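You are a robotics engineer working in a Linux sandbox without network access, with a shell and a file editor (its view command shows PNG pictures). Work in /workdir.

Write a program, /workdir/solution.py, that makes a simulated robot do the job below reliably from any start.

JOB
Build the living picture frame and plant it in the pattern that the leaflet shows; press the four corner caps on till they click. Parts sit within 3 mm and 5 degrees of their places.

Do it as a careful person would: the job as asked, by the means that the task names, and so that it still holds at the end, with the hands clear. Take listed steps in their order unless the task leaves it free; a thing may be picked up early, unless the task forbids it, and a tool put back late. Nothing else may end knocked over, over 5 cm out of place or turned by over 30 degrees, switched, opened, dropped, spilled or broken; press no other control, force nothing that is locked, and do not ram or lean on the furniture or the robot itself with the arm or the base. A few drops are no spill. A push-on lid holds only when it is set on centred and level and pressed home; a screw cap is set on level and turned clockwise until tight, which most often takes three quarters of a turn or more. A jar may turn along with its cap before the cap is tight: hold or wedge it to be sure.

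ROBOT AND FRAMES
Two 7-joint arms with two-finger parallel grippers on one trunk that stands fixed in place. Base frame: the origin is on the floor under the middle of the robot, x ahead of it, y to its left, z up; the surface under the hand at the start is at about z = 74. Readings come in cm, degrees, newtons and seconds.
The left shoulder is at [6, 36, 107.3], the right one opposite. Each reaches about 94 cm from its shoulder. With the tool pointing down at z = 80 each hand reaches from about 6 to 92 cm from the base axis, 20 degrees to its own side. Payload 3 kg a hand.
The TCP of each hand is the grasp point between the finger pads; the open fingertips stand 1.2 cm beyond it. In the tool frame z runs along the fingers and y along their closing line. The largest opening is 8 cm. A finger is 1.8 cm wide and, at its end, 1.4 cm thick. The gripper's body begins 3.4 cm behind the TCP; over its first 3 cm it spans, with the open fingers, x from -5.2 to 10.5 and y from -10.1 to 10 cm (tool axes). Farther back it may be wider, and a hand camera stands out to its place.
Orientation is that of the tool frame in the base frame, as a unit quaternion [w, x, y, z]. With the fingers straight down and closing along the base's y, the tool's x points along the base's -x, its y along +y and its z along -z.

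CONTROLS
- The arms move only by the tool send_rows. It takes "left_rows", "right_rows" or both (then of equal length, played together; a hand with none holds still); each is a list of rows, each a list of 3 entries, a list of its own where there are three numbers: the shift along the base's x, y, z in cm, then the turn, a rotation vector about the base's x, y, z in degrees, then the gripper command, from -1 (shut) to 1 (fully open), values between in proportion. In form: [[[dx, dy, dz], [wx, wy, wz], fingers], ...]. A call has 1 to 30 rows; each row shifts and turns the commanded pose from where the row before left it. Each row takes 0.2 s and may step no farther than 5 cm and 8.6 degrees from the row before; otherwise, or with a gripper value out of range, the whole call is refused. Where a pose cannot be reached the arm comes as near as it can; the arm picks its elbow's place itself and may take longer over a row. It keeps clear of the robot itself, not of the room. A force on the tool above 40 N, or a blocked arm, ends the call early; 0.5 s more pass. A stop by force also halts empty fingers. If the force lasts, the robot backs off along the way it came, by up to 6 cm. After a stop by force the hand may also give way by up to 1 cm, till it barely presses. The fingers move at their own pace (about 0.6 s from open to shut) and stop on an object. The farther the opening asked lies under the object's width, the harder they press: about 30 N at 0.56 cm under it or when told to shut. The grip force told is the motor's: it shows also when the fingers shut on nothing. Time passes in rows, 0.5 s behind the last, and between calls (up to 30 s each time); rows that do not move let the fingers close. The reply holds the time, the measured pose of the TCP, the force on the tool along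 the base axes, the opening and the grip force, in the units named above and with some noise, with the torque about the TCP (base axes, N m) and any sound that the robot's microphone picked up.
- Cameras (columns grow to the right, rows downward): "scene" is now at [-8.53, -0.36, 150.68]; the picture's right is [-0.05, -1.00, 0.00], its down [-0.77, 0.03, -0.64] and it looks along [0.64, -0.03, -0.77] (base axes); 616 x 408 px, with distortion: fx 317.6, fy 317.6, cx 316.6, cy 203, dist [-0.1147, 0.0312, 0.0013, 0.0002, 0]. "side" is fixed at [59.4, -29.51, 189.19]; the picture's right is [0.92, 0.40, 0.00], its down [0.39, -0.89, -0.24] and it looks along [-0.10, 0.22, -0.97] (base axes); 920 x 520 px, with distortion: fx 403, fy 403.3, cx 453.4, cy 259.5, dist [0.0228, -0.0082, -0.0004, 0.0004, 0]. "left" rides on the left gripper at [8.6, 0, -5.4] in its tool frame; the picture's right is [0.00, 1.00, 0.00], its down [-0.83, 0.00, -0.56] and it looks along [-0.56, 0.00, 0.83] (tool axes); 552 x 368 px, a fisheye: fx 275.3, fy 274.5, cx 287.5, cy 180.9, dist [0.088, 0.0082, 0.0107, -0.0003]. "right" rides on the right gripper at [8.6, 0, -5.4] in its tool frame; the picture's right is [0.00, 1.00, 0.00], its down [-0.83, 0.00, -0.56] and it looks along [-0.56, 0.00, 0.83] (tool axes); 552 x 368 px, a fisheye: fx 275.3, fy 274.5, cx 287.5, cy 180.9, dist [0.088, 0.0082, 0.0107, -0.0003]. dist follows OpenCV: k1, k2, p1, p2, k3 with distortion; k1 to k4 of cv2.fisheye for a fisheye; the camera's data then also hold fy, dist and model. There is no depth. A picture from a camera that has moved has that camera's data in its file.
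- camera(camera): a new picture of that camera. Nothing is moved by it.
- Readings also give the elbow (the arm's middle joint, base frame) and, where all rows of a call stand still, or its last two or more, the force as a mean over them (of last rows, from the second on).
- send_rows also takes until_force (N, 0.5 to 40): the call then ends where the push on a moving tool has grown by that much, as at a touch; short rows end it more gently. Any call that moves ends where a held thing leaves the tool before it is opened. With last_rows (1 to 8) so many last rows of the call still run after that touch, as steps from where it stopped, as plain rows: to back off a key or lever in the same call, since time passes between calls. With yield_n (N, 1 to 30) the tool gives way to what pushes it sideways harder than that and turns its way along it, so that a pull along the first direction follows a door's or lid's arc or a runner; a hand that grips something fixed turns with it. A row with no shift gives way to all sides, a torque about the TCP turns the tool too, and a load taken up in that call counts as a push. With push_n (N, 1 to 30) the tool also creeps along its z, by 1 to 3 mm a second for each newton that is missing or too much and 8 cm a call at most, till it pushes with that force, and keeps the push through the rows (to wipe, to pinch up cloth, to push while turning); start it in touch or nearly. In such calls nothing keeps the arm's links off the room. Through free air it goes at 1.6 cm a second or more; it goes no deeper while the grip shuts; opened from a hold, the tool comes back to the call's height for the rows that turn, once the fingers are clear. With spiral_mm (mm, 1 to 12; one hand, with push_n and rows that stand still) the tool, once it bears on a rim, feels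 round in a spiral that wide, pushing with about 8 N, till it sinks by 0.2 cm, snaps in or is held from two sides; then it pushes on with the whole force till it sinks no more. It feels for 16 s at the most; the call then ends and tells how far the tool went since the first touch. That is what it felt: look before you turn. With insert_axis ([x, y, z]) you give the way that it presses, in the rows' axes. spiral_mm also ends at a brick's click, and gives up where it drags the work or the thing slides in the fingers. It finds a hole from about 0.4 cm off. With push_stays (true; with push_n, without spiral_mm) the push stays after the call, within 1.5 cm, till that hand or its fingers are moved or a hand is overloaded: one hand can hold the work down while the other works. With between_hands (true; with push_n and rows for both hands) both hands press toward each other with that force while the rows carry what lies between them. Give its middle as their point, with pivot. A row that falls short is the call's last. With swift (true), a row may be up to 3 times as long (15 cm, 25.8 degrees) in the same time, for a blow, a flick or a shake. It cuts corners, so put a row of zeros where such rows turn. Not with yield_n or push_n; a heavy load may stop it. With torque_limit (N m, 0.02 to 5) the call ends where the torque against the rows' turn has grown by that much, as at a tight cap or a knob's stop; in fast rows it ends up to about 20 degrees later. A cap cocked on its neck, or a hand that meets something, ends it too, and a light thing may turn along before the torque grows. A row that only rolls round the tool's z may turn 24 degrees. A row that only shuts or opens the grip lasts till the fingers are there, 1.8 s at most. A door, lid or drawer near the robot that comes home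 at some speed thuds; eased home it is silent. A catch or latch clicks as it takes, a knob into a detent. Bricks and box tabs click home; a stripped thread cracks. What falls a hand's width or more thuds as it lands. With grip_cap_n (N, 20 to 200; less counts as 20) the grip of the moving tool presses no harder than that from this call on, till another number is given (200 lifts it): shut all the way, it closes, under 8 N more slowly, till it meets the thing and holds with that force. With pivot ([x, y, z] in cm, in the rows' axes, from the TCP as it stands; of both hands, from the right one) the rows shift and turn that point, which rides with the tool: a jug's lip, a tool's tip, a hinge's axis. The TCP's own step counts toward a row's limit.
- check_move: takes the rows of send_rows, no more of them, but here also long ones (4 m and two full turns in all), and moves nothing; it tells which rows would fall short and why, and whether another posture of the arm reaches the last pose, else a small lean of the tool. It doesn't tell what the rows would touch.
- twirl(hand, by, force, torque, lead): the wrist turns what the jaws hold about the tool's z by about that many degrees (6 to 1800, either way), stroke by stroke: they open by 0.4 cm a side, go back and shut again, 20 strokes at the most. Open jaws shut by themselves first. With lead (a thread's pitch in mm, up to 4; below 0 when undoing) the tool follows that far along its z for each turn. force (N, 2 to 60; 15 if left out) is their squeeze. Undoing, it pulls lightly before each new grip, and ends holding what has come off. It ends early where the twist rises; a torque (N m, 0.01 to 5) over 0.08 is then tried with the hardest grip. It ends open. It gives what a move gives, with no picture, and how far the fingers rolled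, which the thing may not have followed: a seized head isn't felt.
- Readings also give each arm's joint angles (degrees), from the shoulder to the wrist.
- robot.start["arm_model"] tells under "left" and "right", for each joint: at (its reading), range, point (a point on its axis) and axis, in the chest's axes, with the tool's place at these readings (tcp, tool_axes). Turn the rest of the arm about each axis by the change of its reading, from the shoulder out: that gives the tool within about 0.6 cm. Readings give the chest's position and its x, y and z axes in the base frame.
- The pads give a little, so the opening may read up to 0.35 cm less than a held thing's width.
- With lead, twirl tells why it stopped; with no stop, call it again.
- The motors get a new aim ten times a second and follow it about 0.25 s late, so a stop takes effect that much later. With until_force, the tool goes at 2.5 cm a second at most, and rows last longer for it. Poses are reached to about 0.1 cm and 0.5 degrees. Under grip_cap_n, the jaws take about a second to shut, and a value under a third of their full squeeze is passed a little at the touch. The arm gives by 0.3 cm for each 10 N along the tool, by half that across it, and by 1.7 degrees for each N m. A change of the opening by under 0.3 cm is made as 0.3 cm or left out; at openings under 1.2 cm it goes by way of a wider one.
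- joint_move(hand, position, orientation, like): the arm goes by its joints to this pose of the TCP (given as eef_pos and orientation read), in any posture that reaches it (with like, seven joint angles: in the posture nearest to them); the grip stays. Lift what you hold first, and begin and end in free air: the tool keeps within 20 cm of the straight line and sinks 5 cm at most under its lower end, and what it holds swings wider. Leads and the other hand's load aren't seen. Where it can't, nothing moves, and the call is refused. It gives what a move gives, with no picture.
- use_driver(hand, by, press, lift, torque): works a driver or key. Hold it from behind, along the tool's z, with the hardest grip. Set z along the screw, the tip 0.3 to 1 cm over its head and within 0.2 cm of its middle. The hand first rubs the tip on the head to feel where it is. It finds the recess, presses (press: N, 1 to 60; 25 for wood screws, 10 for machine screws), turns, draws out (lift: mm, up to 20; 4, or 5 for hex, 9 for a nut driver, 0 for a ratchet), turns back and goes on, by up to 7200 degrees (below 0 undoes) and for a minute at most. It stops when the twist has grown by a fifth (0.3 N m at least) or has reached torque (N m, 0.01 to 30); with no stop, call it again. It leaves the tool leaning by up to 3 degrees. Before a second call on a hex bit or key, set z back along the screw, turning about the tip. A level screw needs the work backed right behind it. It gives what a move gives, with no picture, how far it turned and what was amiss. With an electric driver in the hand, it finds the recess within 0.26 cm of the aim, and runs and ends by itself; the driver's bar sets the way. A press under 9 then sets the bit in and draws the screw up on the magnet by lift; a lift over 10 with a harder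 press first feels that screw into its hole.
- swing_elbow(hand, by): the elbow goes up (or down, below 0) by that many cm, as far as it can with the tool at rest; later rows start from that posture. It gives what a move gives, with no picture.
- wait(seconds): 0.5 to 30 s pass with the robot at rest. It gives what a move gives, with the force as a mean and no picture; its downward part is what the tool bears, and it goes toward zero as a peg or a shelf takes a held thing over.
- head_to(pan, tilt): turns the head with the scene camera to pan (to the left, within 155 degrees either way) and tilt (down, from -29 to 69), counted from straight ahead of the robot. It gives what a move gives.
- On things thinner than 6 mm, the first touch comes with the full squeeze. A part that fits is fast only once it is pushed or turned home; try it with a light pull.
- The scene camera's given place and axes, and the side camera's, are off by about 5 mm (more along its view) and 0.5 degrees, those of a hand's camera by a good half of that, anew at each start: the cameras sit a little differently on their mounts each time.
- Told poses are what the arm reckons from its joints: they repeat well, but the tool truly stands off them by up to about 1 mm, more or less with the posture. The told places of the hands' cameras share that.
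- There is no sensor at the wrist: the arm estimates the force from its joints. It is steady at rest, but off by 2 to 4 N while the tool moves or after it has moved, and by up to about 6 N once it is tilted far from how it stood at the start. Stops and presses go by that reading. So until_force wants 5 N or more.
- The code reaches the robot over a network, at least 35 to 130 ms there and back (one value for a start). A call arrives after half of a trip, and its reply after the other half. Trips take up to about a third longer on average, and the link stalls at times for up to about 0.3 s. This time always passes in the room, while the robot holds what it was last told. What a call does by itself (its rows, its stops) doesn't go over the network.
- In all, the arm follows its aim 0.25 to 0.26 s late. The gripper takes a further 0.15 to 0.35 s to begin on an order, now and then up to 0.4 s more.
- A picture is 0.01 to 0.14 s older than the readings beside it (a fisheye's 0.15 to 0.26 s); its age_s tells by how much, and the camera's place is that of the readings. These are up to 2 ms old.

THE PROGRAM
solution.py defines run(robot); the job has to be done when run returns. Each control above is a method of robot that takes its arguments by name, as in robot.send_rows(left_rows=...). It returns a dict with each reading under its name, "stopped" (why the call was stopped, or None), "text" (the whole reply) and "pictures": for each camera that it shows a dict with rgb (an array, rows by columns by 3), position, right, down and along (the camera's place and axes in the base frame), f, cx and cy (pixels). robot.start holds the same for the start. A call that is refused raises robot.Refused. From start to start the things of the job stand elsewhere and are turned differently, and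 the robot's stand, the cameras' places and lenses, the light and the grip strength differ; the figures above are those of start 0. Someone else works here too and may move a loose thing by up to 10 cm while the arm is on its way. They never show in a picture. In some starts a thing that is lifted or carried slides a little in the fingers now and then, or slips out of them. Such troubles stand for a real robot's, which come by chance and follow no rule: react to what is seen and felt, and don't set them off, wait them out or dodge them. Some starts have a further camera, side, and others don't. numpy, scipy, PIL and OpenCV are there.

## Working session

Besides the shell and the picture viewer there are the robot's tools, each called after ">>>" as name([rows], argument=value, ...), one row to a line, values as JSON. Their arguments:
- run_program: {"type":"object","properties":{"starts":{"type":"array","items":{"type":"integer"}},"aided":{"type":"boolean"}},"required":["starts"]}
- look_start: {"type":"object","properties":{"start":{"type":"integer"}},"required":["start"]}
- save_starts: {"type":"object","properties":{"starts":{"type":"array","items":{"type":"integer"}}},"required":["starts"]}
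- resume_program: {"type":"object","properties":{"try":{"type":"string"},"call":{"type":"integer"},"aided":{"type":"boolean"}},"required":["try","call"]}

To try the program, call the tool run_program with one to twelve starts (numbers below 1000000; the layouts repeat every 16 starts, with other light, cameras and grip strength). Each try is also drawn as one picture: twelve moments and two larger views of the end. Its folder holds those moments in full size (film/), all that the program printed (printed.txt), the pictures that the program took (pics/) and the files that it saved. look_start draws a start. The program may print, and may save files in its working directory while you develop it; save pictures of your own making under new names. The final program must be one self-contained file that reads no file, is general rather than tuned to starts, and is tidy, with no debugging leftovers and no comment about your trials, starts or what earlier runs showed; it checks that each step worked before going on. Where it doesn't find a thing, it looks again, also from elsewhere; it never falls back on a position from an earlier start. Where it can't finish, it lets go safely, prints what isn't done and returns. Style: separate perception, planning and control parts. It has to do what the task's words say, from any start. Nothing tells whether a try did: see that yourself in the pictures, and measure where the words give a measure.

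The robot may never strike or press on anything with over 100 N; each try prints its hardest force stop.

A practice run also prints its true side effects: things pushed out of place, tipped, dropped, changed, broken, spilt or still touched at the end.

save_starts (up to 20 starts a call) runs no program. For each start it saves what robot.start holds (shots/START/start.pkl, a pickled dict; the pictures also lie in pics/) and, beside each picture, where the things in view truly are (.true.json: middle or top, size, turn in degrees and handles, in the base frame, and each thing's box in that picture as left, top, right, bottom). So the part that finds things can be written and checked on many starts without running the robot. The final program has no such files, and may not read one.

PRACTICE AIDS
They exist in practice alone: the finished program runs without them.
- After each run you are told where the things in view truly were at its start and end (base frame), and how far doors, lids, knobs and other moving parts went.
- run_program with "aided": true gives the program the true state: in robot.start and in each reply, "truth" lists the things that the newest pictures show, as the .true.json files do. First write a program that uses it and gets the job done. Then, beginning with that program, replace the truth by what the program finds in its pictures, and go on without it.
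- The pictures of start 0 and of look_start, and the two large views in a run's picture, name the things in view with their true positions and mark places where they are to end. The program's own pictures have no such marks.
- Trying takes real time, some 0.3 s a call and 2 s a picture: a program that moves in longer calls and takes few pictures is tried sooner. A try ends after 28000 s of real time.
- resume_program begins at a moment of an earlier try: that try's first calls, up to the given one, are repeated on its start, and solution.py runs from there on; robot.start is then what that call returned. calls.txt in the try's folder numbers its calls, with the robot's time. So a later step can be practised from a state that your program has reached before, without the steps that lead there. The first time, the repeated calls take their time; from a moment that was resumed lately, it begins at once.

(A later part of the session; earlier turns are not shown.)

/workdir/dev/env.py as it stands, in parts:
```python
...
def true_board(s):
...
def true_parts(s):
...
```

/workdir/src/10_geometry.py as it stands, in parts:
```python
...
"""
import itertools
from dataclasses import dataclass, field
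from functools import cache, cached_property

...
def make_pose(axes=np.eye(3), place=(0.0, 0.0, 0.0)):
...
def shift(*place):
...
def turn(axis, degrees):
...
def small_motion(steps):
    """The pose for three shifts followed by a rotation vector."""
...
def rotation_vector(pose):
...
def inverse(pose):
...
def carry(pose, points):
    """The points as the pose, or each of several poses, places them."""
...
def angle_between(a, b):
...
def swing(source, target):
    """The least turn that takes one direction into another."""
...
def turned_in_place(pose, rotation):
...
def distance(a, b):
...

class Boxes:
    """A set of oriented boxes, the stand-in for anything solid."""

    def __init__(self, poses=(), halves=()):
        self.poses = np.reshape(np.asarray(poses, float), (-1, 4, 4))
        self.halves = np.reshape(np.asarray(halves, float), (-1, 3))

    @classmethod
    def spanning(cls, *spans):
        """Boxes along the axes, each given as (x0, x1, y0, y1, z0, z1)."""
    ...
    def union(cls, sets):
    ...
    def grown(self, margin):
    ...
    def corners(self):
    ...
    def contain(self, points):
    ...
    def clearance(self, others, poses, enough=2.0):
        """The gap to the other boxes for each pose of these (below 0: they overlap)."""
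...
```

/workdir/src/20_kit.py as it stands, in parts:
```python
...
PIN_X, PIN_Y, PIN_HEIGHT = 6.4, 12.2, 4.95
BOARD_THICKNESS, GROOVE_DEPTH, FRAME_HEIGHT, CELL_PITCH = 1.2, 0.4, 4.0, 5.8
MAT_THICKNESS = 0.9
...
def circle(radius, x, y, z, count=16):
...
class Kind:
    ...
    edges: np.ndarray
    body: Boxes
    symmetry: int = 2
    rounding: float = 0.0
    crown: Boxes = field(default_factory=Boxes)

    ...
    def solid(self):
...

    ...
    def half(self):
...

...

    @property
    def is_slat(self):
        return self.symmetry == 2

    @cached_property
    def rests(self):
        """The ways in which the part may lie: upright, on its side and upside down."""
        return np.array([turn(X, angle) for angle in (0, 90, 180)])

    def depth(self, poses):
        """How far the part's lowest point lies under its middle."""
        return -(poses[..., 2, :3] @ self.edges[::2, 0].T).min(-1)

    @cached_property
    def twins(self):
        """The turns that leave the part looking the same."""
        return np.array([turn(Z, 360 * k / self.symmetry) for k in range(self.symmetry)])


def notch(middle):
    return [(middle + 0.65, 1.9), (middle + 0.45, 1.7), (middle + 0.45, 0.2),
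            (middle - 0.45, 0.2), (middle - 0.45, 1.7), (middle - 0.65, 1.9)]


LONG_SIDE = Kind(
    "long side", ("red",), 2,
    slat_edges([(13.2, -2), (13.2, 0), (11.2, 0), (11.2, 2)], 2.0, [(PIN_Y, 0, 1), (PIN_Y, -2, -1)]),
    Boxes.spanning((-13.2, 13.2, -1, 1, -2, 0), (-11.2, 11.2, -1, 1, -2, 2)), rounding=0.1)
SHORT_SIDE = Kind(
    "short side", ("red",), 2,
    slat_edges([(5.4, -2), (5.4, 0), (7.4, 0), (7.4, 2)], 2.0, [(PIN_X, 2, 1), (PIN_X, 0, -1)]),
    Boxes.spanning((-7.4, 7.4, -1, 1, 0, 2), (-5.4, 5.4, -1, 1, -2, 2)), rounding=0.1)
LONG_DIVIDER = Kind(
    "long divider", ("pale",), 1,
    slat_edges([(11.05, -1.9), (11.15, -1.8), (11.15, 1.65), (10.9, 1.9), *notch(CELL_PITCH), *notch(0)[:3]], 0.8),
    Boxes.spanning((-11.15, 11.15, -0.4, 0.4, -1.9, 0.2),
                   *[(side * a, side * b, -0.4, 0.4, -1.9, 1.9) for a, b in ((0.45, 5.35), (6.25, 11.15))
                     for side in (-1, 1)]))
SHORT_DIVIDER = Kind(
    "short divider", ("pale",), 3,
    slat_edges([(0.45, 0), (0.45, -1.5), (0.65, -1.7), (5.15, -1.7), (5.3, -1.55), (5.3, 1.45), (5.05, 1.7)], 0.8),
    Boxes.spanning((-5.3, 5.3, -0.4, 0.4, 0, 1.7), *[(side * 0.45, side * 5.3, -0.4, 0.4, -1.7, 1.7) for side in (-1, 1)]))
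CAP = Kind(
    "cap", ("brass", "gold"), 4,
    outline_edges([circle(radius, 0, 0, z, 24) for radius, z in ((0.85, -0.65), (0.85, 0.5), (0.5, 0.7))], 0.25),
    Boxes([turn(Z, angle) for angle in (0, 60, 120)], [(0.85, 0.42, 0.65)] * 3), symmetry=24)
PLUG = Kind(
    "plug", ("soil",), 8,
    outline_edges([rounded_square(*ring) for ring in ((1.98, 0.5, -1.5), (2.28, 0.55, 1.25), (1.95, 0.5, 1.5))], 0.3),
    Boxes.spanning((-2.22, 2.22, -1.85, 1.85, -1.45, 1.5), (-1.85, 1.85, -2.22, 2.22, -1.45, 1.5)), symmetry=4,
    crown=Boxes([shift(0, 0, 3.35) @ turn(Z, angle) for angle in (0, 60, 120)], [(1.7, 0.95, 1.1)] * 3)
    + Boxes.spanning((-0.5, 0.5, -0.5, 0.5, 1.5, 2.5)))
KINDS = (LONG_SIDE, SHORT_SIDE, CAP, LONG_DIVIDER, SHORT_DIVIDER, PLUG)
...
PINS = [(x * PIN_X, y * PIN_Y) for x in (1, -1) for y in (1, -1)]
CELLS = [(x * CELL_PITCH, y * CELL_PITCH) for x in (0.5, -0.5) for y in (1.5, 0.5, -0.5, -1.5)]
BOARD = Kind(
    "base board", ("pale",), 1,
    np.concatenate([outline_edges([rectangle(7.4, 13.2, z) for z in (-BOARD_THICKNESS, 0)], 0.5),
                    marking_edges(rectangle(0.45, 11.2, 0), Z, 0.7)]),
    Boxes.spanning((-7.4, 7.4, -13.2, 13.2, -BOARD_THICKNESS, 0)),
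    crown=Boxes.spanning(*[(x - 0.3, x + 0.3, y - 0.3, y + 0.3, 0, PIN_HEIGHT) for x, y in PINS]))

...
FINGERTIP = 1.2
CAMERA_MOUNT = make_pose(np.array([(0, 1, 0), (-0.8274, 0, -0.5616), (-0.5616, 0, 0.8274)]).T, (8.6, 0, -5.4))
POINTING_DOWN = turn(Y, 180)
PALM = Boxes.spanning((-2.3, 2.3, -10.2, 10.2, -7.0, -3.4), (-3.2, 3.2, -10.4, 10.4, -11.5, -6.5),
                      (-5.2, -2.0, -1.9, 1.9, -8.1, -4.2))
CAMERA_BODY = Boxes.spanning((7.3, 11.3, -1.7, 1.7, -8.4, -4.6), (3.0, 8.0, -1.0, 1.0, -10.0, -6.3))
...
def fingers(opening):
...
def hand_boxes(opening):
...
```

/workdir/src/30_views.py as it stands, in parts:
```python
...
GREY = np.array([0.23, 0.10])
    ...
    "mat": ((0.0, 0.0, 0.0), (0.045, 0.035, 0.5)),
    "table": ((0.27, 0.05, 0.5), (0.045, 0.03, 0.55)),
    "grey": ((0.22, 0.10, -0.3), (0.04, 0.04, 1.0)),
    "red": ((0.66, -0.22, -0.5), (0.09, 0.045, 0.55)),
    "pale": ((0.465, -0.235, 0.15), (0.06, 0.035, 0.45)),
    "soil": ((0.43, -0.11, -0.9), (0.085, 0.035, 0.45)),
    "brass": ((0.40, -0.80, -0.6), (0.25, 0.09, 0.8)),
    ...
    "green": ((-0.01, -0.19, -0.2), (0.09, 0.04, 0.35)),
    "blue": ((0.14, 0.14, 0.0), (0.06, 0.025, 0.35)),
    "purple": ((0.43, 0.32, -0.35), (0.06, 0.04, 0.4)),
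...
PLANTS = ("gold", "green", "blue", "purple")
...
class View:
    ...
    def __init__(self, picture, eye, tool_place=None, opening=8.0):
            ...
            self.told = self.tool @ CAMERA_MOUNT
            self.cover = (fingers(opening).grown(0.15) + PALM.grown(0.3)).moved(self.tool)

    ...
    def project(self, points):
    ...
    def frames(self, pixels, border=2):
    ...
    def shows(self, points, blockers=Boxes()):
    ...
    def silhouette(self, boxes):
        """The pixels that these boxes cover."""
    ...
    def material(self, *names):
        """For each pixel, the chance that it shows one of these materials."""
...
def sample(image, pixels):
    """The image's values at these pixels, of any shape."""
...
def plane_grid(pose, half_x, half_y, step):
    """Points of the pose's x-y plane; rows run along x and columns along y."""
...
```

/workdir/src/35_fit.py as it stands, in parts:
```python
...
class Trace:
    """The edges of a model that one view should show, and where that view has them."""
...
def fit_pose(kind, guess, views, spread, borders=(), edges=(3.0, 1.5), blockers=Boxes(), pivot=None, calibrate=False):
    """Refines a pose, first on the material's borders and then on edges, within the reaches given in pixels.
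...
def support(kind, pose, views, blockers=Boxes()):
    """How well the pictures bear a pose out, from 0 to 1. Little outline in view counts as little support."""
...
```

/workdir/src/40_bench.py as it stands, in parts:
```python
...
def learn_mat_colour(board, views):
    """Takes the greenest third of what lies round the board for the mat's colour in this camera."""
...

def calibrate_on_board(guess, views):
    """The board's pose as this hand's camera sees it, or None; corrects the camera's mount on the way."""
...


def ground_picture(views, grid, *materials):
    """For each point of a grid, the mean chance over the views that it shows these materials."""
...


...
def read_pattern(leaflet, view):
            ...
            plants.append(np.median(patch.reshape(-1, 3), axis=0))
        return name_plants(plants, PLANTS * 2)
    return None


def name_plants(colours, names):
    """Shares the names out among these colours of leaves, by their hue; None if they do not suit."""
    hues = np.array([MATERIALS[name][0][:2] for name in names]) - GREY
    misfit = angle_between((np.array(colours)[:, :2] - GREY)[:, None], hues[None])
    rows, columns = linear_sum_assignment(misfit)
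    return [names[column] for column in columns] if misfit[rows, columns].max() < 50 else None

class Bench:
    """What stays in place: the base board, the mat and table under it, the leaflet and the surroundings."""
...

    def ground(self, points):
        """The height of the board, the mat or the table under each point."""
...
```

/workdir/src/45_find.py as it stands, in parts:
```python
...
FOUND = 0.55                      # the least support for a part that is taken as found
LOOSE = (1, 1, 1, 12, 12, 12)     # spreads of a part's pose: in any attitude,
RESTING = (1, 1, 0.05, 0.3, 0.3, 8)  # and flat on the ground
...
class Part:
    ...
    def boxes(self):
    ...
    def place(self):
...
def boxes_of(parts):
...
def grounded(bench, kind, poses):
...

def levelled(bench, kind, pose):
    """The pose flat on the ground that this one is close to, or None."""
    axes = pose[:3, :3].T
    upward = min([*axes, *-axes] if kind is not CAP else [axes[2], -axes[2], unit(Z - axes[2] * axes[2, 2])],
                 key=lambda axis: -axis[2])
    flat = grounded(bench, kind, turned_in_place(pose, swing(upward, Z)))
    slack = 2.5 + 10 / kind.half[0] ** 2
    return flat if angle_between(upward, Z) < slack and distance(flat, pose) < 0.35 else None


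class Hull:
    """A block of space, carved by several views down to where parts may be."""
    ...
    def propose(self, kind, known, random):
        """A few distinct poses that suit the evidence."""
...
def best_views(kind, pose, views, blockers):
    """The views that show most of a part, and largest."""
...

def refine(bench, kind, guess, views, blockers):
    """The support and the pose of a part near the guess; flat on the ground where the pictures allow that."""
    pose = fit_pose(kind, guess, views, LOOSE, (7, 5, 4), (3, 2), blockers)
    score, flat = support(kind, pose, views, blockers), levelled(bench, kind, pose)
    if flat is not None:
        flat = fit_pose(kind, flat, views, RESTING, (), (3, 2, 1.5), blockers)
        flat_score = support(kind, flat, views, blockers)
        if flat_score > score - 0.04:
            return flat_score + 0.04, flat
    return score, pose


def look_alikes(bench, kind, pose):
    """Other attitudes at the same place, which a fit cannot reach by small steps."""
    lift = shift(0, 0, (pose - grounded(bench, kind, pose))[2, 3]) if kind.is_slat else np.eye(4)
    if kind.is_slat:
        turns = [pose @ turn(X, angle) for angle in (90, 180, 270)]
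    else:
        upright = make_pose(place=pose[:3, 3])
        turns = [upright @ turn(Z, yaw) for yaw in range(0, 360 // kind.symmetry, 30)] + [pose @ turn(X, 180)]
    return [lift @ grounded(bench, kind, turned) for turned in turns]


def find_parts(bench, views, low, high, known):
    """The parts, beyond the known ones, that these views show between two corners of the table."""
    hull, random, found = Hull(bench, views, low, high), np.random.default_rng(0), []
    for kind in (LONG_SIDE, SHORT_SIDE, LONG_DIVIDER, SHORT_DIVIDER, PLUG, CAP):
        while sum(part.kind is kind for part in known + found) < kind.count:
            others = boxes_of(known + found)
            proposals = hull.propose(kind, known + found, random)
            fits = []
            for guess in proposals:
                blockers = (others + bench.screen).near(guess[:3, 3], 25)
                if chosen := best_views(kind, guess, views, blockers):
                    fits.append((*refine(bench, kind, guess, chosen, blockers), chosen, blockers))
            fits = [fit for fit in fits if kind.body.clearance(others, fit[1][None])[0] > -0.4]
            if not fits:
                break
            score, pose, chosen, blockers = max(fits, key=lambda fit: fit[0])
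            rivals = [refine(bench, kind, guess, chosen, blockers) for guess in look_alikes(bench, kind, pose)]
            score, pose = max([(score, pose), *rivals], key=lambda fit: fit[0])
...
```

```bash
cd /workdir && python3 - <<'E'
s=open('src/20_kit.py').read()
s=s.replace('''    body: Boxes
    symmetry: int = 2''','''    body: Boxes
    bites: tuple          # how far the fingertips may reach down it, the best first
    entry: float          # how far over its seat it may first touch something
    symmetry: int = 2''')
s=s.replace("(-11.2, 11.2, -1, 1, -2, 2)), rounding=0.1)","(-11.2, 11.2, -1, 1, -2, 2)), (2.3, 1.7), 4.95, rounding=0.1)")
s=s.replace("(-5.4, 5.4, -1, 1, -2, 2)), rounding=0.1)","(-5.4, 5.4, -1, 1, -2, 2)), (2.3, 1.7), 2.95, rounding=0.1)")
s=s.replace("for side in (-1, 1)]))\nSHORT_DIVIDER","for side in (-1, 1)]), (2.2, 1.6, 0.65), 4.4)\nSHORT_DIVIDER")
s=s.replace('''    Boxes.spanning((-5.3, 5.3, -0.4, 0.4, 0, 1.7), *[(side * 0.45, side * 5.3, -0.4, 0.4, -1.7, 1.7) for side in (-1, 1)]))''',
'''    Boxes.spanning((-5.3, 5.3, -0.4, 0.4, 0, 1.7),
                   *[(side * 0.45, side * 5.3, -0.4, 0.4, -1.7, 1.7) for side in (-1, 1)]), (2.0, 1.5, 0.65), 4.0)''')
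s=s.replace("[(0.85, 0.42, 0.65)] * 3), symmetry=24)","[(0.85, 0.42, 0.65)] * 3), (1.1, 1.35, 0.85), 0.95, symmetry=12)")
s=s.replace("-1.45, 1.5)), symmetry=4,\n    crown","-1.45, 1.5)),\n    (1.15, 2.2), 4.0, symmetry=4,\n    crown")
s=s.replace("-BOARD_THICKNESS, 0)),\n    crown","-BOARD_THICKNESS, 0)), (), 0.0,\n    crown")
open('src/20_kit.py','w').write(s)

s=open('src/30_views.py').read()
s=s.replace("(fingers(opening).grown(0.15) + PALM","(fingers(opening + 0.45).grown(0.15) + PALM")
s=s.replace('"red": ((0.66, -0.22, -0.5), (0.09, 0.045, 0.55))','"red": ((0.66, -0.22, -0.5), (0.08, 0.045, 0.55))')
s=s.replace('"soil": ((0.43, -0.11, -0.9), (0.085, 0.035, 0.45))','"soil": ((0.43, -0.11, -0.85), (0.06, 0.045, 0.5))')
s=s.replace('"blue": ((0.14, 0.14, 0.0), (0.06, 0.025, 0.35))','"blue": ((0.15, 0.13, 0.0), (0.06, 0.035, 0.35))')
s=s.replace('"table": ((0.27, 0.05, 0.5), (0.045, 0.03, 0.55))','"table": ((0.275, 0.04, 0.55), (0.04, 0.025, 0.45))')
open('src/30_views.py','w').write(s)

s=open('src/40_bench.py').read()
a=s.index('def calibrate_on_board'); b=s.index('def ground_picture')
s=s[:a]+'''def calibrate_on_board(guess, views, level_known=False):
    """The board's pose as this hand's camera sees it, or None; corrects the camera's mount on the way."""
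    learn_mat_colour(guess, views)
    eye, results = views[0].eye, []
    for rise in (0.0,) if level_known else (0.0, -1.0, 1.0):
        eye.correction = np.eye(4)
        pose = fit_pose(BOARD, shift(0, 0, rise) @ guess, views, (2, 2, 0.01, 0.03, 0.03, 5),
                        borders=(30, 18, 10, 6), edges=(), calibrate=True)
        pose = fit_pose(BOARD, pose, views, (1, 1, 0.01 if level_known else 1, 0.03, 0.03, 2),
                        (5, 4), (3, 2, 1.5, 1.5), calibrate=True)
        results.append((support(BOARD, pose, views), pose, eye.correction))
    score, pose, eye.correction = max(results, key=lambda entry: entry[0])
    return pose if score > 0.65 else None


'''+s[b:]
s=s.replace('''    def ground(self, points):''','''    @property
    def tall(self):
        """The leaflet, and the wall beyond the table's right edge."""
        return self.screen + Boxes.spanning((-60, 60, self.mat[2] - 30, self.mat[2] - 16.5, -10, 90)).moved(self.board)

    @property
    def solids(self):
        mat, table = -BOARD_THICKNESS, -BOARD_THICKNESS - MAT_THICKNESS
        trays = (-5, 60, self.mat[3] + 8, self.mat[3] + 50, table, table + 5)
        flat = Boxes.spanning((*self.mat, table - 3, mat), (-40, 60, -90, 90, table - 10, table), trays)
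        return (flat + BOARD.solid).moved(self.board) + self.stands + self.tall

    @property
    def clutter(self):
        """The layer over the table in which a part may be, wherever it has been moved to."""
        return Boxes.spanning((-40, 60, -90, 90, -10, 5.6)).moved(self.board)

    def add_stand(self, divider):
        """Notes the four little blocks that an upright divider stands between."""
        x = 0.7 * divider.kind.half[0]
        blocks = Boxes.spanning(*[(end - 0.9, end + 0.9, -1.1, 1.1, 0, 0.9) for end in (-x, x)])
        self.stands += blocks.moved(divider.pose @ shift(0, 0, -divider.kind.half[2]))

    def ground(self, points):''')
open('src/40_bench.py','w').write(s)

s=open('src/45_find.py').read()
a=s.index('def levelled'); b=s.index('class Hull')
s=s[:a]+'''def levelled(bench, kind, pose):
    """The pose flat on the ground that this one is close to, or None."""
    upward = max([*pose[:3, :3].T, *-pose[:3, :3].T], key=lambda axis: axis[2])
    flat = grounded(bench, kind, turned_in_place(pose, swing(upward, Z)))
    return flat if angle_between(upward, Z) < 2 + 28 / kind.half[0] and distance(flat, pose) < 0.45 else None


'''+s[b:]
a=s.index('def refine'); 
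s=s[:a]+'''def refine(bench, kind, guess, views, blockers):
    """The support and the pose of a part near the guess; flat on the ground where the pictures allow that."""
    pose = fit_pose(kind, guess, views, LOOSE, (8, 5, 4), (3, 2), blockers)
    score, flat = support(kind, pose, views, blockers), levelled(bench, kind, pose)
    if flat is not None:
        flat = fit_pose(kind, flat, views, RESTING, (), (3, 2, 1.5), blockers)
        flat_score = support(kind, flat, views, blockers) + 0.04
        if flat_score > score:
            return flat_score, flat
    return score, pose


def look_alikes(bench, kind, pose):
    """Other poses at about the same place, which a fit cannot reach by small steps."""
    if kind.is_slat:
        lift = shift(0, 0, (pose - grounded(bench, kind, pose))[2, 3])
        rolled = [lift @ grounded(bench, kind, pose @ turn(X, angle)) for angle in (90, 180, 270)]
        return rolled + [pose @ shift(along, 0, 0) for along in (-0.8, 0.8)]
    upright = make_pose(place=pose[:3, 3])
    turned = [upright @ turn(Z, yaw) for yaw in range(0, 360 // kind.symmetry, 30)] + [pose @ turn(X, 180)]
    return [grounded(bench, kind, pose) for pose in turned]


def find_part(hull, kind, known, random):
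    """One more part of this kind, beyond the known ones, or None."""
    bench, others, fits = hull.bench, boxes_of(known), []
    for guess in hull.propose(kind, known, random):
        blockers = (others + bench.screen).near(guess[:3, 3], 25)
        if views := best_views(kind, guess, hull.views, blockers):
            score, pose = refine(bench, kind, guess, views, blockers)
            if kind.body.clearance(others, pose[None])[0] > -0.4:
                fits.append((score, pose, views, blockers))
    if not fits:
        return None
    score, pose, views, blockers = max(fits, key=lambda fit: fit[0])
    rivals = [refine(bench, kind, guess, views, blockers) for guess in look_alikes(bench, kind, pose)]
    score, pose = max([(score, pose), *rivals], key=lambda fit: fit[0])
    return Part(kind, pose) if score > FOUND else None


def leaf_colour(plug, views, blockers):
    points = carry(plug.pose, np.concatenate([circle(0.8, 0, 0, z, 8) for z in (3.0, 3.6)]))
    colours = [sample(view.colours(), view.project(points[view.shows(points, blockers)]))
               for view in best_views(PLUG, plug.pose, views, blockers)]
    return np.median(np.concatenate([[(*GREY, 0)], *colours]), axis=0)
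'''
open('src/45_find.py','w').write(s)
E
cat > src/50_scene.py <<'E'
# ======================================================================
# Perception: keeping track of the parts
# ======================================================================


@dataclass(eq=False)
class Slot:
    """A place in the finished picture, in the board's frame, and the part that has been seen to sit there."""
    kind: Kind
    pose: np.ndarray
    plant: str = ""
    part: Part = None

    def takes(self, part):
        return part.kind is self.kind and part.plant == self.plant

    def misfit(self, board, pose):
        """How far a pose lies from this place, and by what angle it is turned."""
        offset = inverse(board @ self.pose) @ pose
        angles = np.linalg.norm(rotation_vector(offset @ self.kind.twins), axis=1)
        return np.linalg.norm(offset[:3, 3]), angle_between(offset[:3, 2], Z) if self.kind is CAP else angles.min()

    def __str__(self):
        return f"{self.plant} {self.kind.name} at x {self.pose[0, 3]:.1f}, y {self.pose[1, 3]:.1f} of the board".strip()


def leaflet_steps(pattern):
    """The slots, step by step in the leaflet's order."""
    across = turn(Z, 90)
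    return [
        [Slot(LONG_SIDE, shift(x, 0, LONG_SIDE.half[2]) @ across) for x in (PIN_X, -PIN_X)],
        [Slot(SHORT_SIDE, shift(0, y, SHORT_SIDE.half[2])) for y in (PIN_Y, -PIN_Y)],
        [Slot(CAP, shift(x, y, FRAME_HEIGHT + 0.65)) for x, y in PINS],
        [Slot(LONG_DIVIDER, shift(0, 0, LONG_DIVIDER.half[2] - GROOVE_DEPTH) @ across)],
        [Slot(SHORT_DIVIDER, shift(0, y, SHORT_DIVIDER.half[2])) for y in (0, CELL_PITCH, -CELL_PITCH)],
        [Slot(PLUG, shift(x, y, PLUG.half[2]), plant) for (x, y), plant in zip(CELLS, pattern)],
    ]


class Scene:
    """The bench, the parts that have been found on it and the slots that they have been put into."""

    def __init__(self, bench, pattern):
        self.bench, self.pattern, self.parts = bench, pattern, []
        self.steps = leaflet_steps(pattern)
        self.slots = [slot for step in self.steps for slot in step]

    @property
    def loose(self):
        return [part for part in self.parts if all(slot.part is not part for slot in self.slots)]

    def missing(self, kind):
        return kind.count - sum(part.kind is kind for part in self.parts)

    def forget(self, part):
        self.parts = [other for other in self.parts if other is not part]
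        for slot in self.slots:
            if slot.part is part:
                slot.part = None

    def blockers(self, without=None):
        """What may hide a part from a camera."""
        pins = BOARD.crown.moved(self.bench.board)
        return boxes_of(part for part in self.parts if part is not without) + self.bench.screen + pins

    def obstacles(self, without=None):
        """What the hand must keep clear of; the tips of leaves may be brushed."""
        return self.bench.solids + Boxes.union((part.kind.body + part.kind.crown.grown(-0.35)).moved(part.pose)
                                               for part in self.parts if part is not without)

    def search(self, views, low, high):
        """Drops loose parts that these views do not bear out, and looks between two corners for missing ones."""
        for part in self.loose:
            blockers = self.blockers(part)
            near = [view for view in best_views(part.kind, part.pose, views, blockers)
                    if distance(view.pose, part.pose) < 42]
            outline = sum(Trace(part.kind, part.pose, view, blockers).outline.sum() for view in near)
            if (low < part.place[:2]).all() and (part.place[:2] < high).all() and outline > 30:
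                self.forget(part)
        hull, random = Hull(self.bench, views, low, high), np.random.default_rng(len(views))
        for kind in (LONG_SIDE, SHORT_SIDE, LONG_DIVIDER, SHORT_DIVIDER, PLUG, CAP):
            while self.missing(kind) and (part := find_part(hull, kind, self.parts, random)):
                self.parts.append(part)
        self.name_plugs(views)

    def name_plugs(self, views):
        plugs = [part for part in self.parts if part.kind is PLUG]
        left = Counter(self.pattern) - Counter(plug.plant for plug in plugs)
        if new := [plug for plug in plugs if not plug.plant]:
            colours = [leaf_colour(plug, views, self.blockers(plug)) for plug in new]
            for plug, plant in zip(new, name_plants(colours, list(left.elements()))):
                plug.plant = plant
                if not plant:
                    self.forget(plug)

    def track(self, part, view, cover=Boxes()):
        """Corrects a part's pose from a close picture; tells whether the part is still there."""
        kind, blockers = part.kind, (self.blockers(part) + cover).near(part.place, 20)
        flat = levelled(self.bench, kind, part.pose)
        resting = flat is not None and np.allclose(flat[2], part.pose[2], atol=0.06)
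        spread = RESTING if resting else (0.6, 0.6, 0.15, *np.full(2, 14 / kind.half[0]), 6)
        fits = [fit_pose(kind, part.pose @ shift(along, 0, 0), [view], spread, (14, 8, 5), (4, 3, 2), blockers)
                for along in ((0, -0.6, 0.6) if kind.is_slat else (0,))]
        scores = [support(kind, pose, [view], blockers) - 0.03 * distance(pose, part.pose) for pose in fits]
        if max(scores) < FOUND:
            return False
        part.pose = fits[np.argmax(scores)]
        return True

    def stranger_near(self, point, view):
        """Whether the picture shows something within a hand's reach of this point that no known part accounts for."""
        grid = plane_grid(shift(*point[:2], self.bench.ground(point)), 7.5, 7.5, 0.25)
        pixels = view.project(grid)
        fixed = BOARD.solid.moved(self.bench.board) + self.bench.stands
        known = view.silhouette((self.blockers() + fixed).grown(0.7).near(point, 25))
        strange = view.material("red", "pale", "soil", "brass") * (view.unobstructed & ~known)
        patch = np.uint8(view.frames(pixels) & (sample(strange, pixels) > 0.6))
        return bool(cv2.erode(patch, np.ones((5, 5))).any())

    def board_in(self, view, board, held=None):
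        """The board's pose, corrected by one picture."""
        return fit_pose(BOARD, board, [view], (0.06, 0.06, 0.01, 0.02, 0.02, 0.12), (), (4, 3, 2),
                        self.blockers().grown(0.25) + (held.boxes.grown(0.6) if held else Boxes()))

    def track_held(self, part, view):
        """Corrects the pose of a part that may have slid between the pads; tells whether it was seen there."""
        kind, in_tool = part.kind, inverse(view.tool) @ part.pose
        square = max(0.6, 3 / kind.half[0])
        spread, fits = (0.5, 0.04, 0.3, square, 5, square), []
        for slide, pitch in itertools.product((0, -0.7, 0.7), (0, -9, 9)):
            guess = view.tool @ shift(slide, 0, 0) @ turn(Y, pitch) @ in_tool
            pose = fit_pose(kind, guess, [view], spread, (20, 12, 6) if fits else (), (8, 5, 3, 2), pivot=view.tool)
            moved = small_size(inverse(part.pose) @ pose)
            fits.append((support(kind, pose, [view]) - 0.02 * moved, pose))
        score, pose = max(fits, key=lambda fit: fit[0])
        if score > 0.4:
            part.pose = pose
        return score > 0.4

    def examine(self, slot, part, views, board):
        """The support for a part sitting in a slot or near it; its pose is set to the best fit."""
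        kind, blockers = slot.kind, self.blockers(part).grown(-0.05) + BOARD.body.grown(-0.05).moved(board)
        seat = board @ slot.pose
        spread = (0.3, 0.3, 0.3, *np.full(3, max(1.5, 8 / kind.half[0])))
        fits = [fit_pose(kind, shift(0, 0, rise) @ seat, views, spread, (), (5, 3, 2), blockers) for rise in (0, 0.4)]
        scores = [support(kind, pose, views, blockers) for pose in fits]
        part.pose = fits[np.argmax(scores)]
        return max(scores)
E
cat > src/60_plan.py <<'E'
# ======================================================================
# Planning
# ======================================================================

HOVER = 6.5             # how far the open hand stays back from a part for the last look
CARRY_LEVEL = 6.8       # of a carried part's lowest point, over the board
PLUG_DROPS = (2.3, 2.8)  # the fingers do not fit into a cell, so a plug is let go this far over its seat
LEAST_GAP = 0.1


def tool_attitude(yaw, pitch=0.0):
    return turn(Z, yaw) @ turn(Y, pitch) @ POINTING_DOWN


def raised(poses, height):
    return shift(0, 0, height) @ poses


def drawn_back(poses, length=HOVER):
    return poses @ shift(0, 0, -length)


class Reach:
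    """What one arm can do, by a simple model: a sphere for the wrist and a range for the tool's roll."""

    def __init__(self, shoulder):
        self.shoulder, self.side = np.asarray(shoulder, float), np.sign(shoulder[1])

    def yaw_and_roll(self, poses):
        """The tool's yaw, counted so that the arm can follow it, and the roll that it asks of the wrist."""
        out = drawn_back(poses, 20.7)[..., :3, 3] - self.shoulder
        bearing = np.degrees(np.arctan2(out[..., 1], out[..., 0]))
        axes = poses @ POINTING_DOWN.T
        yaw = np.degrees(np.arctan2(axes[..., 1, 0] - axes[..., 0, 1], axes[..., 0, 0] + axes[..., 1, 1]))
        roll = (yaw - bearing + 45 * self.side + 180) % 360 - 180 - 45 * self.side
        return bearing + roll, roll

    def strain(self, poses):
        """A cost for each tool pose, endless where the arm cannot take it."""
        out = drawn_back(poses, 20.7)[..., :3, 3] - self.shoulder
        axial = (out * poses[..., :3, 2]).sum(-1)
        stretch = np.hypot(axial, np.sqrt((out * out).sum(-1) - axial ** 2) - 8.8)
        roll, tilt = self.yaw_and_roll(poses)[1], angle_between(poses[..., :3, 2], -Z)
        cost = (np.maximum(stretch - 65, 0) / 3.5) ** 2 + (roll / 140) ** 2 + (tilt / 25) ** 2
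        return np.where((stretch < 70.8) & (np.abs(roll + 45 * self.side) < 152) & (tilt < 56), cost, np.inf)

    def sweep(self, waypoints):
        """Closely spaced poses along straight lines through the waypoints."""
        yaws = self.yaw_and_roll(np.array(waypoints))[0]
        states = np.array([np.r_[pose[:3, 3], rotation_vector(pose @ inverse(tool_attitude(yaw))), yaw]
                           for pose, yaw in zip(waypoints, yaws)])
        dense = [states[:1]]
        for start, end in zip(states, states[1:]):
            count = int(max(np.linalg.norm((end - start)[:3]), np.linalg.norm((end - start)[3:]) / 3)) + 1
            dense.append(np.linspace(start, end, count + 1)[1:])
        dense = np.concatenate(dense)
        return small_motion(dense[:, :6]) @ tool_attitude(dense[:, 6])


def find_route(reach, start, goal, body, obstacles, inner_x):
    """A free path for the hand and its load: straight, over the top, or round by the robot's side."""
    top = max(start[2, 3], goal[2, 3])
    for rise, inward in [(None, False), *itertools.product((0, 3, 7), (False, True)), (14, True), (22, False)]:
        via = [] if rise is None else [raised(pose, top + rise - pose[2, 3]) for pose in (start, goal)]
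        if inward:
            via[1:1] = [shift(min(inner_x - pose[0, 3], 0), 0, 0) @ pose for pose in via]
        path = reach.sweep([start, *via, goal])
        gaps = body.clearance(obstacles, path, 2.5)
        wanted = np.min([gaps[end] - 0.15 + 0.25 * np.linalg.norm(path[:, :3, 3] - path[end, :3, 3], axis=1)
                         for end in (0, -1)], axis=0)
        strain = reach.strain(path)
        if (gaps >= np.minimum(wanted, 1.0)).all() and (np.isfinite(strain).all() or not np.isfinite(strain[0])):
            return path
    return None


def vantage(reach, target, span, yaw, pitch, obstacles):
    """A tool pose whose camera looks at the target from about this direction and distance, or None."""
    for extra, turned, lowered in sorted(itertools.product((0, 4, 9), (1, 0.6, 0.2), (0, 10, 20, 30, 40)),
                                         key=lambda change: 2 * change[0] + 50 * (1 - change[1]) + change[2]):
        camera = make_pose((tool_attitude(yaw * turned, pitch - lowered) @ CAMERA_MOUNT)[:3, :3], target)
        pose = drawn_back(camera, span + extra) @ inverse(CAMERA_MOUNT)
        if reach.strain(pose) < 7 and hand_boxes(8.0).clearance(obstacles, pose[None])[0] > 1.5:
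            return pose
    return None


@dataclass(eq=False)
class Grips:
    """The ways to hold a part across one of its widths: tool poses in its frame, and what speaks against each."""
    width: float
    tools: np.ndarray
    costs: np.ndarray


@cache
def grips_of(kind):
    closings = [[Y], [Z, -Z]] if kind.is_slat else [[Y]]
    return [grips_across(kind, axes) for axes in closings]


def grips_across(kind, closings):
    width = 2 * kind.half @ np.abs(closings[0])
    extent = kind.half[0] - 0.9 if kind.is_slat else 0.0
    tools, costs = [], []
    for closing, lean, (rank, bite) in itertools.product(closings, range(0, 360, 10), enumerate(kind.bites)):
        approach = carry(turn(closing, lean), X)
        if kind.is_slat and abs(approach[0]) > 0.7:
            continue
        surface = np.min(kind.half / np.maximum(np.abs(approach), 1e-6))
        axes = np.array([np.cross(closing, approach), closing, approach]).T
        for along in 0.7 * np.arange(-(extent // 0.7), extent // 0.7 + 1):
            tools.append(make_pose(axes, along * X + approach * (bite - FINGERTIP - surface)))
            costs.append(0.5 * rank + 0.2 * along ** 2 / kind.half[0])
    tools, costs = np.array(tools), np.array(costs)
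    pads = [plane_grid(shift(0, side * (width / 2 - 0.3), 0.3) @ turn(X, 90), 0.8, 0.8, 0.2).reshape(-1, 3)
            for side in (-1, 1)]
    contact = np.min([kind.body.contain(carry(tools, pad).reshape(-1, 3)).reshape(len(tools), -1).mean(1)
                      for pad in pads], axis=0)
    end_unseen = carry(inverse(tools), kind.body.corners().reshape(-1, 3))[..., 0].max(1) > 8.35
    costs += 1.0 - contact / contact.max() + 4.0 * end_unseen
    keep = (contact > 0.3 * contact.max()) & ((PALM + CAMERA_BODY).clearance(kind.solid, tools) > 0.15)
    return Grips(width, tools[keep], costs[keep])


@dataclass(eq=False)
class Leg:
    """One hand's share in moving a part: how it holds the part, and where it takes it."""
    arm: "Arm"
    grasp: np.ndarray
    width: float
    opening: float
    goal: np.ndarray
    cost: float


def release_opening(kind, width):
    return width + (0.45 if kind is PLUG else 0.9)


def rate_grips(reach, grips, poses, opening, obstacles):
    """For each pose of a part and each grip, what it costs to have the hand there and to come and go."""
    tools = poses[:, None] @ grips.tools
    stages = (tools, drawn_back(tools), raised(tools, HOVER))
    costs = np.max([reach.strain(stage) for stage in stages], axis=0)
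    near, hand = obstacles.near(poses[:, :3, 3].mean(0), 45), hand_boxes(opening)
    for stage in stages:
        fit = np.isfinite(costs)
        gaps = hand.clearance(near, stage[fit], 1.0)
        costs[fit] += np.where(gaps > LEAST_GAP, 0.25 / (np.abs(gaps) + 0.15) - 0.25 / 1.15, np.inf)
    return costs


def pick_options(arm, part, grips, obstacles):
    """For each grip: the cost of taking the part so, the twin of its pose that is meant, and the opening."""
    poses = part.pose @ part.kind.twins
    margins = ((2.2, 0.0), (1.3, 0.4), (0.7, 1.2))
    costs = np.array([rate_grips(arm.reach, grips, poses, grips.width + margin, obstacles) + extra
                      for margin, extra in margins]).reshape(-1, len(grips.tools))
    margin, twin = np.divmod(costs.argmin(0), len(poses))
    return costs.min(0) + grips.costs, part.kind.twins[twin], grips.width + np.array(margins)[margin, 0]


def place_options(arm, kind, grips, goals, obstacles):
    """For each grip: the cost of setting the part down so, and the goal that suits it."""
    poses, extras = map(np.array, zip(*goals))
    costs = rate_grips(arm.reach, grips, poses, release_opening(kind, grips.width), obstacles) + extras[:, None]
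    return costs.min(0), poses[costs.argmin(0)]


def plan_direct(arms, part, goals, obstacles):
    """The best single leg that takes a part to one of the goals, each a pose with a cost; or None."""
    legs = []
    for arm, grips in itertools.product(arms, grips_of(part.kind)):
        taking, twins, openings = pick_options(arm, part, grips, obstacles)
        if np.isfinite(taking).any():
            placing, poses = place_options(arm, part.kind, grips, goals, obstacles)
            best = (taking + placing).argmin()
            crossing = np.maximum(-arm.reach.side * part.place[1], 0) / 6
            legs.append(Leg(arm, twins[best] @ grips.tools[best], grips.width, openings[best],
                            poses[best] @ inverse(twins[best]), (taking + placing)[best] + crossing))
    return min((leg for leg in legs if np.isfinite(leg.cost)), key=lambda leg: leg.cost, default=None)


def plan_handover(arms, part, goals, obstacles, meeting):
    """Two legs that roll a slat over by passing it from hand to hand at the meeting point; or None."""
    kind, plans = part.kind, []
    for (giver, taker), (given, taken) in itertools.product((arms, arms[::-1]), itertools.permutations(grips_of(kind))):
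        taking, twins, openings = pick_options(giver, part, given, obstacles)
        placing, poses = place_options(taker, kind, taken, goals, obstacles)
        if not (np.isfinite(taking).any() and np.isfinite(placing).any()):
            continue
        opening = taken.width + 2.2
        for yaw, roll in itertools.product((0, 180), (45, 135, 225, 315)):
            middle = shift(meeting) @ turn(Z, yaw) @ turn(X, roll)
            costs = []
            for arm, grips, cost in ((giver, given, taking), (taker, taken, placing + taken.costs)):
                tools = middle @ grips.tools
                costs.append(cost + np.where(tools[:, 1, 2] * arm.reach.side < 0, arm.reach.strain(tools), np.inf))
            seconds = np.flatnonzero(np.isfinite(costs[1]))
            for first in np.argsort(costs[0])[:min(40, np.isfinite(costs[0]).sum()) * bool(len(seconds))]:
                other = hand_boxes(given.width + 2.2).moved(given.tools[first])
                gaps = hand_boxes(opening).clearance(other, taken.tools[seconds], 3.0)
                totals = costs[0][first] + costs[1][seconds] + np.where(gaps > HANDS_APART, 3.0 - gaps, np.inf)
                second, twin = seconds[totals.argmin()], twins[first]
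                plans.append([Leg(giver, twin @ given.tools[first], given.width, openings[first],
                                  middle @ inverse(twin), totals.min()),
                              Leg(taker, twin @ taken.tools[second], taken.width, opening,
                                  poses[second] @ inverse(twin), 0.0)])
    return min((legs for legs in plans if np.isfinite(legs[0].cost)), key=lambda legs: legs[0].cost, default=None)


HANDS_APART = 1.0


def slot_goals(slot, board):
    drops = PLUG_DROPS if slot.kind is PLUG else (0.0,)
    return [(raised(board @ slot.pose @ twin, drop), 2.0 * rank)
            for rank, drop in enumerate(drops) for twin in slot.kind.twins]


def free_spots(scene, part):
    """Poses of the part upright on free places of the mat, those near the board and the robot first."""
    bench, kind, obstacles = scene.bench, part.kind, scene.obstacles(part)
    x0, x1, y0, y1 = np.add(bench.mat, (5, -5, 6, -6))
    spots = np.array([bench.board @ shift(x, y, kind.half[2] - BOARD_THICKNESS) @ turn(Z, yaw)
                      for x in np.arange(x0, x1, 2.0) for y in np.arange(y0, y1, 2.0)
                      for yaw in ((0, 90) if kind.is_slat else (0,))])
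    room = Boxes([shift(0, 0, 2.5)], [(kind.half[0] + 1.5, 4.2, 2.2 + kind.half[2])]) if kind.is_slat \
        else Boxes([shift(0, 0, 2.5)], [(kind.half[0] + 2.5, kind.half[0] + 2.5, 2.2 + kind.half[2])])
    spots = spots[room.clearance(obstacles, spots, 0.5) > 0]
    local = carry(inverse(bench.board), spots[:, :3, 3])
    ends = carry(inverse(bench.board) @ spots, np.array([X, -X]) * kind.half[0])[..., 0]
    order = np.argsort(np.hypot(local[:, 0] + 8, 0.5 * local[:, 1]) + 0.2 * np.abs(spots[:, 1, 3] - part.place[1]))
    chosen = []
    for spot in spots[order][ends[order].min(1) > bench.mat[0] + 1]:
        if len(chosen) < 8 and all(distance(spot, other) > 6 for other in chosen):
            chosen.append(spot)
    return chosen


def resting_goals(bench, part, spot):
    """Ways to leave a part on a spot so that it ends upright, or at least nearer to that."""
    kind = part.kind
    if kind.is_slat:
        rolls = (90, -90) if part.tilt > 135 else (0,)
        attitudes = [(twin @ turn(X, roll), 0.0) for twin in kind.twins for roll in rolls]
    else:
        tilts = (90, 100, 110, 120) if part.tilt > 135 else (0, 10, 20, 30) if part.tilt > 30 else (0,)
        attitudes = [(turn(Z, yaw) @ turn(Y, side * tilt), 0.8 * rank)
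                     for yaw in range(0, 360, 45) for rank, tilt in enumerate(tilts) for side in (-1, 1)]
    return [(grounded(bench, kind, spot @ attitude), cost) for attitude, cost in attitudes]


@dataclass(eq=False)
class Plan:
    """How a part is to be moved: into a slot, or without one to a better place or attitude."""
    part: Part
    legs: list
    slot: Slot = None


def plan_next(scene, arms, slots):
    """The next move towards filling one of these slots, or None."""
    bench = scene.bench
    pairs = [(slot, part) for slot in slots for part in scene.loose if slot.takes(part)]
    for slot in slots:
        plans = [Plan(part, [leg], slot) for own, part in pairs if own is slot
                 and (leg := plan_direct(arms, part, slot_goals(slot, bench.board), scene.obstacles(part)))]
        if plans:
            return min(plans, key=lambda plan: plan.legs[0].cost)
    meeting = (np.clip(bench.board[0, 3] - 12, 46, 54), 0.0, bench.board[2, 3] + 15)
    for slot, part in pairs:
        goals, obstacles = slot_goals(slot, bench.board), scene.obstacles(part)
        rolled = part.kind.is_slat and part.tilt > 45
        if rolled and (legs := plan_handover(arms, part, goals, obstacles, meeting)):
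            return Plan(part, legs, slot)
        for spot in free_spots(scene, part):
            if plan_direct(arms, Part(part.kind, spot), goals, obstacles):
                resting = resting_goals(bench, part, spot)
                if rolled and (legs := plan_handover(arms, part, resting, obstacles, meeting)):
                    return Plan(part, legs)
                if not rolled and (leg := plan_direct(arms, part, resting, obstacles)):
                    return Plan(part, [leg])
    return None
E
python3 - <<'E'
s=open('/workdir/src/10_geometry.py').read()
s=s.replace("import itertools\n","import itertools\nfrom collections import Counter\n")
s=s.replace('''class Boxes:''','''def small_size(motion):
    """One measure for a small motion, in which 10 degrees count as much as 1 cm."""
    return float(np.linalg.norm(motion[:3, 3]) + np.linalg.norm(rotation_vector(motion)) / 10)


class Boxes:''')
open('/workdir/src/10_geometry.py','w').write(s)
s=open('/workdir/src/40_bench.py').read()
s=s.replace('''        return name_plants(plants, PLANTS * 2)
''','''        names = name_plants(plants, PLANTS * 2)
        return names if all(names) else None
''')
s=s.replace('''by their hue; None if they do not suit."""''','''by their hue; one that suits none gets no name."""''')
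s=s.replace('''    rows, columns = linear_sum_assignment(misfit)
    return [names[column] for column in columns] if misfit[rows, columns].max() < 50 else None''','''    return [names[column] if misfit[row, column] < 55 else "" for row, column in zip(*linear_sum_assignment(misfit))]''')
open('/workdir/src/40_bench.py','w').write(s)
E
cat > dev/t8.py <<'E'
from env import *
class A:
    def __init__(s,n,y): s.name=n; s.reach=Reach((6,y,107.3))
arms=[A('left',36),A('right',-36)]
PAT=['purple','blue','gold','green','green','gold','blue','purple']
CAPS={1:[(7.5,-44.2),(13.8,-23.6),(-4.6,-43.3),(11.9,-38)],2:[(-.6,-32.1),(-4.3,-16),(4.6,-29.4),(-19.6,-44,90)],3:[(21,-30.6),(2.7,-40),(2.4,-46.3),(-13.9,-44)],5:[(18.8,-28.3),(8.9,-44.9),(12.35,-12.1),(5.7,-41.2)],
 9:[(19.2,-35.9),(15.7,-30),(18.5,-46.5),(-20,-46.2)],11:[(20.5,-42.4),(15.6,-38.4),(4.95,-16.3),(-19,-44,180)],14:[(19.4,-35.9),(16.9,-41.1),(-16,-46.1,90),(11.2,-15)],15:[(8.5,-38.6),(3.8,-37.8),(4.8,-44.5),(-8.8,-43.4)]}
def make(s):
    B=true_board(s); bench=Bench(B); bench.mat=(-21,34.5,-45,45); sc=Scene(bench,PAT)
    for k,p,n,t in true_parts(s):
        if t: p=grounded(bench,k,p@turn(X,90)) if t==90 else raised(p,.2)
        sc.parts.append(Part(k,p,{'purple':'purple','blue':'blue','golden':'gold','houseleek':'green'}.get(n.split()[0],'')))
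        if 'divider' in n: bench.add_stand(sc.parts[-1])
    for c in CAPS.get(s,CAPS[5]): sc.parts.append(Part(CAP,grounded(bench,CAP,B@shift(c[0],c[1],0)@turn(Z,20)@turn(X,c[2] if len(c)>2 else 0))))
    return sc
def desc(leg,part):
    a,b=part.pose@leg.grasp,leg.goal@leg.grasp; r=leg.arm.reach
    return f'{leg.arm.name[0]} c{leg.cost:.1f} o{leg.opening:.1f} g{leg.grasp[:3,3].round(1).tolist()} yaw {r.yaw_and_roll(a)[0]:.0f}>{r.yaw_and_roll(b)[0]:.0f} tilt {angle_between(a[:3,2],-Z):.0f}>{angle_between(b[:3,2],-Z):.0f}'
if __name__=='__main__':
  for k in KINDS: print(k.name,[(g.width,len(g.tools)) for g in grips_of(k)])
  for s in [int(a) for a in sys.argv[2:]] or range(16):
    sc=make(s); T=time.time(); n=0
    for step in sc.steps:
        while todo:=[x for x in step if not x.part]:
            t=time.time(); p=plan_next(sc,arms,todo); n+=1
            if p is None or n>40: print(s,'STUCK',todo[0]); break
            odd=not p.slot or len(p.legs)>1 or p.legs[0].cost>5
            if odd or sys.argv[1]=='v': print(s,p.slot or 'stage '+p.part.kind.name+str(p.legs[-1].goal[:2,3]),*[desc(l,p.part) for l in p.legs],'%.1fs'%(time.time()-t))
            if p.slot: p.slot.part=p.part; p.part.pose=sc.bench.board@p.slot.pose
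            else:
                g=p.legs[-1].goal; up=max([*g[:3,:3].T,*-g[:3,:3].T],key=lambda a:a[2]); p.part.pose=grounded(sc.bench,p.part.kind,turned_in_place(g,swing(up,Z)))
    print(s,'moves',n,'%.1fs'%(time.time()-T))
E
python3 dev/t8.py v 0
```

```text
long side [(np.float64(2.0), 825), (np.float64(4.0), 1524)]
short side [(np.float64(2.0), 531), (np.float64(4.0), 928)]
cap [(np.float64(1.7), 104)]
long divider [(np.float64(0.8), 1150), (np.float64(3.8), 2256)]
short divider [(np.float64(0.8), 637), (np.float64(3.4), 1312)]
plug [(np.float64(4.56), 59)]
0 long side at x 6.4, y 0.0 of the board r c0.8 o4.2 g[-4.9, 0.0, 0.9] yaw -0>90 tilt 0>0 1.4s
0 long side at x -6.4, y 0.0 of the board r c1.2 o4.2 g[-4.9, 0.0, 0.9] yaw -0>90 tilt 0>0 0.6s
0 short side at x 0.0, y 12.2 of the board r c0.1 o4.2 g[-0.0, 0.0, 0.9] yaw 0>0 tilt 0>0 0.5s
0 short side at x 0.0, y -12.2 of the board r c0.0 o4.2 g[0.0, -0.0, 0.9] yaw -2>0 tilt 0>0 0.2s
0 cap at x 6.4, y 12.2 of the board r c1.1 o3.9 g[-0.0, 0.0, 0.8] yaw -10>30 tilt 0>0 0.5s
0 cap at x 6.4, y -12.2 of the board r c1.1 o3.9 g[-0.0, 0.0, 0.8] yaw -10>30 tilt 0>0 0.4s
0 cap at x -6.4, y 12.2 of the board r c1.1 o3.9 g[-0.0, 0.0, 0.8] yaw -10>30 tilt 0>0 0.3s
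0 cap at x -6.4, y -12.2 of the board r c1.2 o3.9 g[-0.0, -0.0, 0.8] yaw 50>30 tilt 0>0 0.1s
0 long divider at x 0.0, y 0.0 of the board r c0.5 o3.0 g[3.5, -0.0, 0.9] yaw 90>90 tilt 0>0 0.7s
0 short divider at x 0.0, y 0.0 of the board r c0.5 o3.0 g[2.1, 0.0, 0.9] yaw 0>0 tilt 0>0 1.2s
0 short divider at x 0.0, y 5.8 of the board r c0.5 o3.0 g[2.1, 0.0, 0.9] yaw 0>-0 tilt 0>0 0.7s
0 short divider at x 0.0, y -5.8 of the board r c0.5 o3.0 g[2.1, 0.0, 0.9] yaw 0>0 tilt 0>0 0.3s
0 purple plug at x 2.9, y 8.7 of the board l c1.1 o6.8 g[0.0, 0.0, 1.6] yaw 3>0 tilt 0>0 0.1s
0 blue plug at x 2.9, y 2.9 of the board l c0.7 o6.8 g[0.0, 0.0, 1.6] yaw 15>-0 tilt 0>0 0.1s
0 gold plug at x 2.9, y -2.9 of the board l c0.7 o6.8 g[-0.0, -0.0, 1.6] yaw -0>-0 tilt 0>0 0.2s
0 green plug at x 2.9, y -8.7 of the board l c1.1 o6.8 g[-0.0, -0.0, 1.6] yaw 0>0 tilt 0>0 0.1s
0 green plug at x -2.9, y 8.7 of the board l c1.1 o6.8 g[0.0, 0.0, 1.6] yaw 44>0 tilt 0>0 0.1s
0 gold plug at x -2.9, y 2.9 of the board l c0.9 o6.8 g[0.0, 0.0, 1.6] yaw 46>0 tilt 0>0 0.1s
0 blue plug at x -2.9, y -2.9 of the board l c0.7 o6.8 g[0.0, -0.0, 1.6] yaw 7>0 tilt 0>0 0.1s
0 purple plug at x -2.9, y -8.7 of the board l c1.1 o6.8 g[-0.0, 0.0, 1.6] yaw 38>-90 tilt 0>0 0.0s
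0 moves 20 7.6s
```

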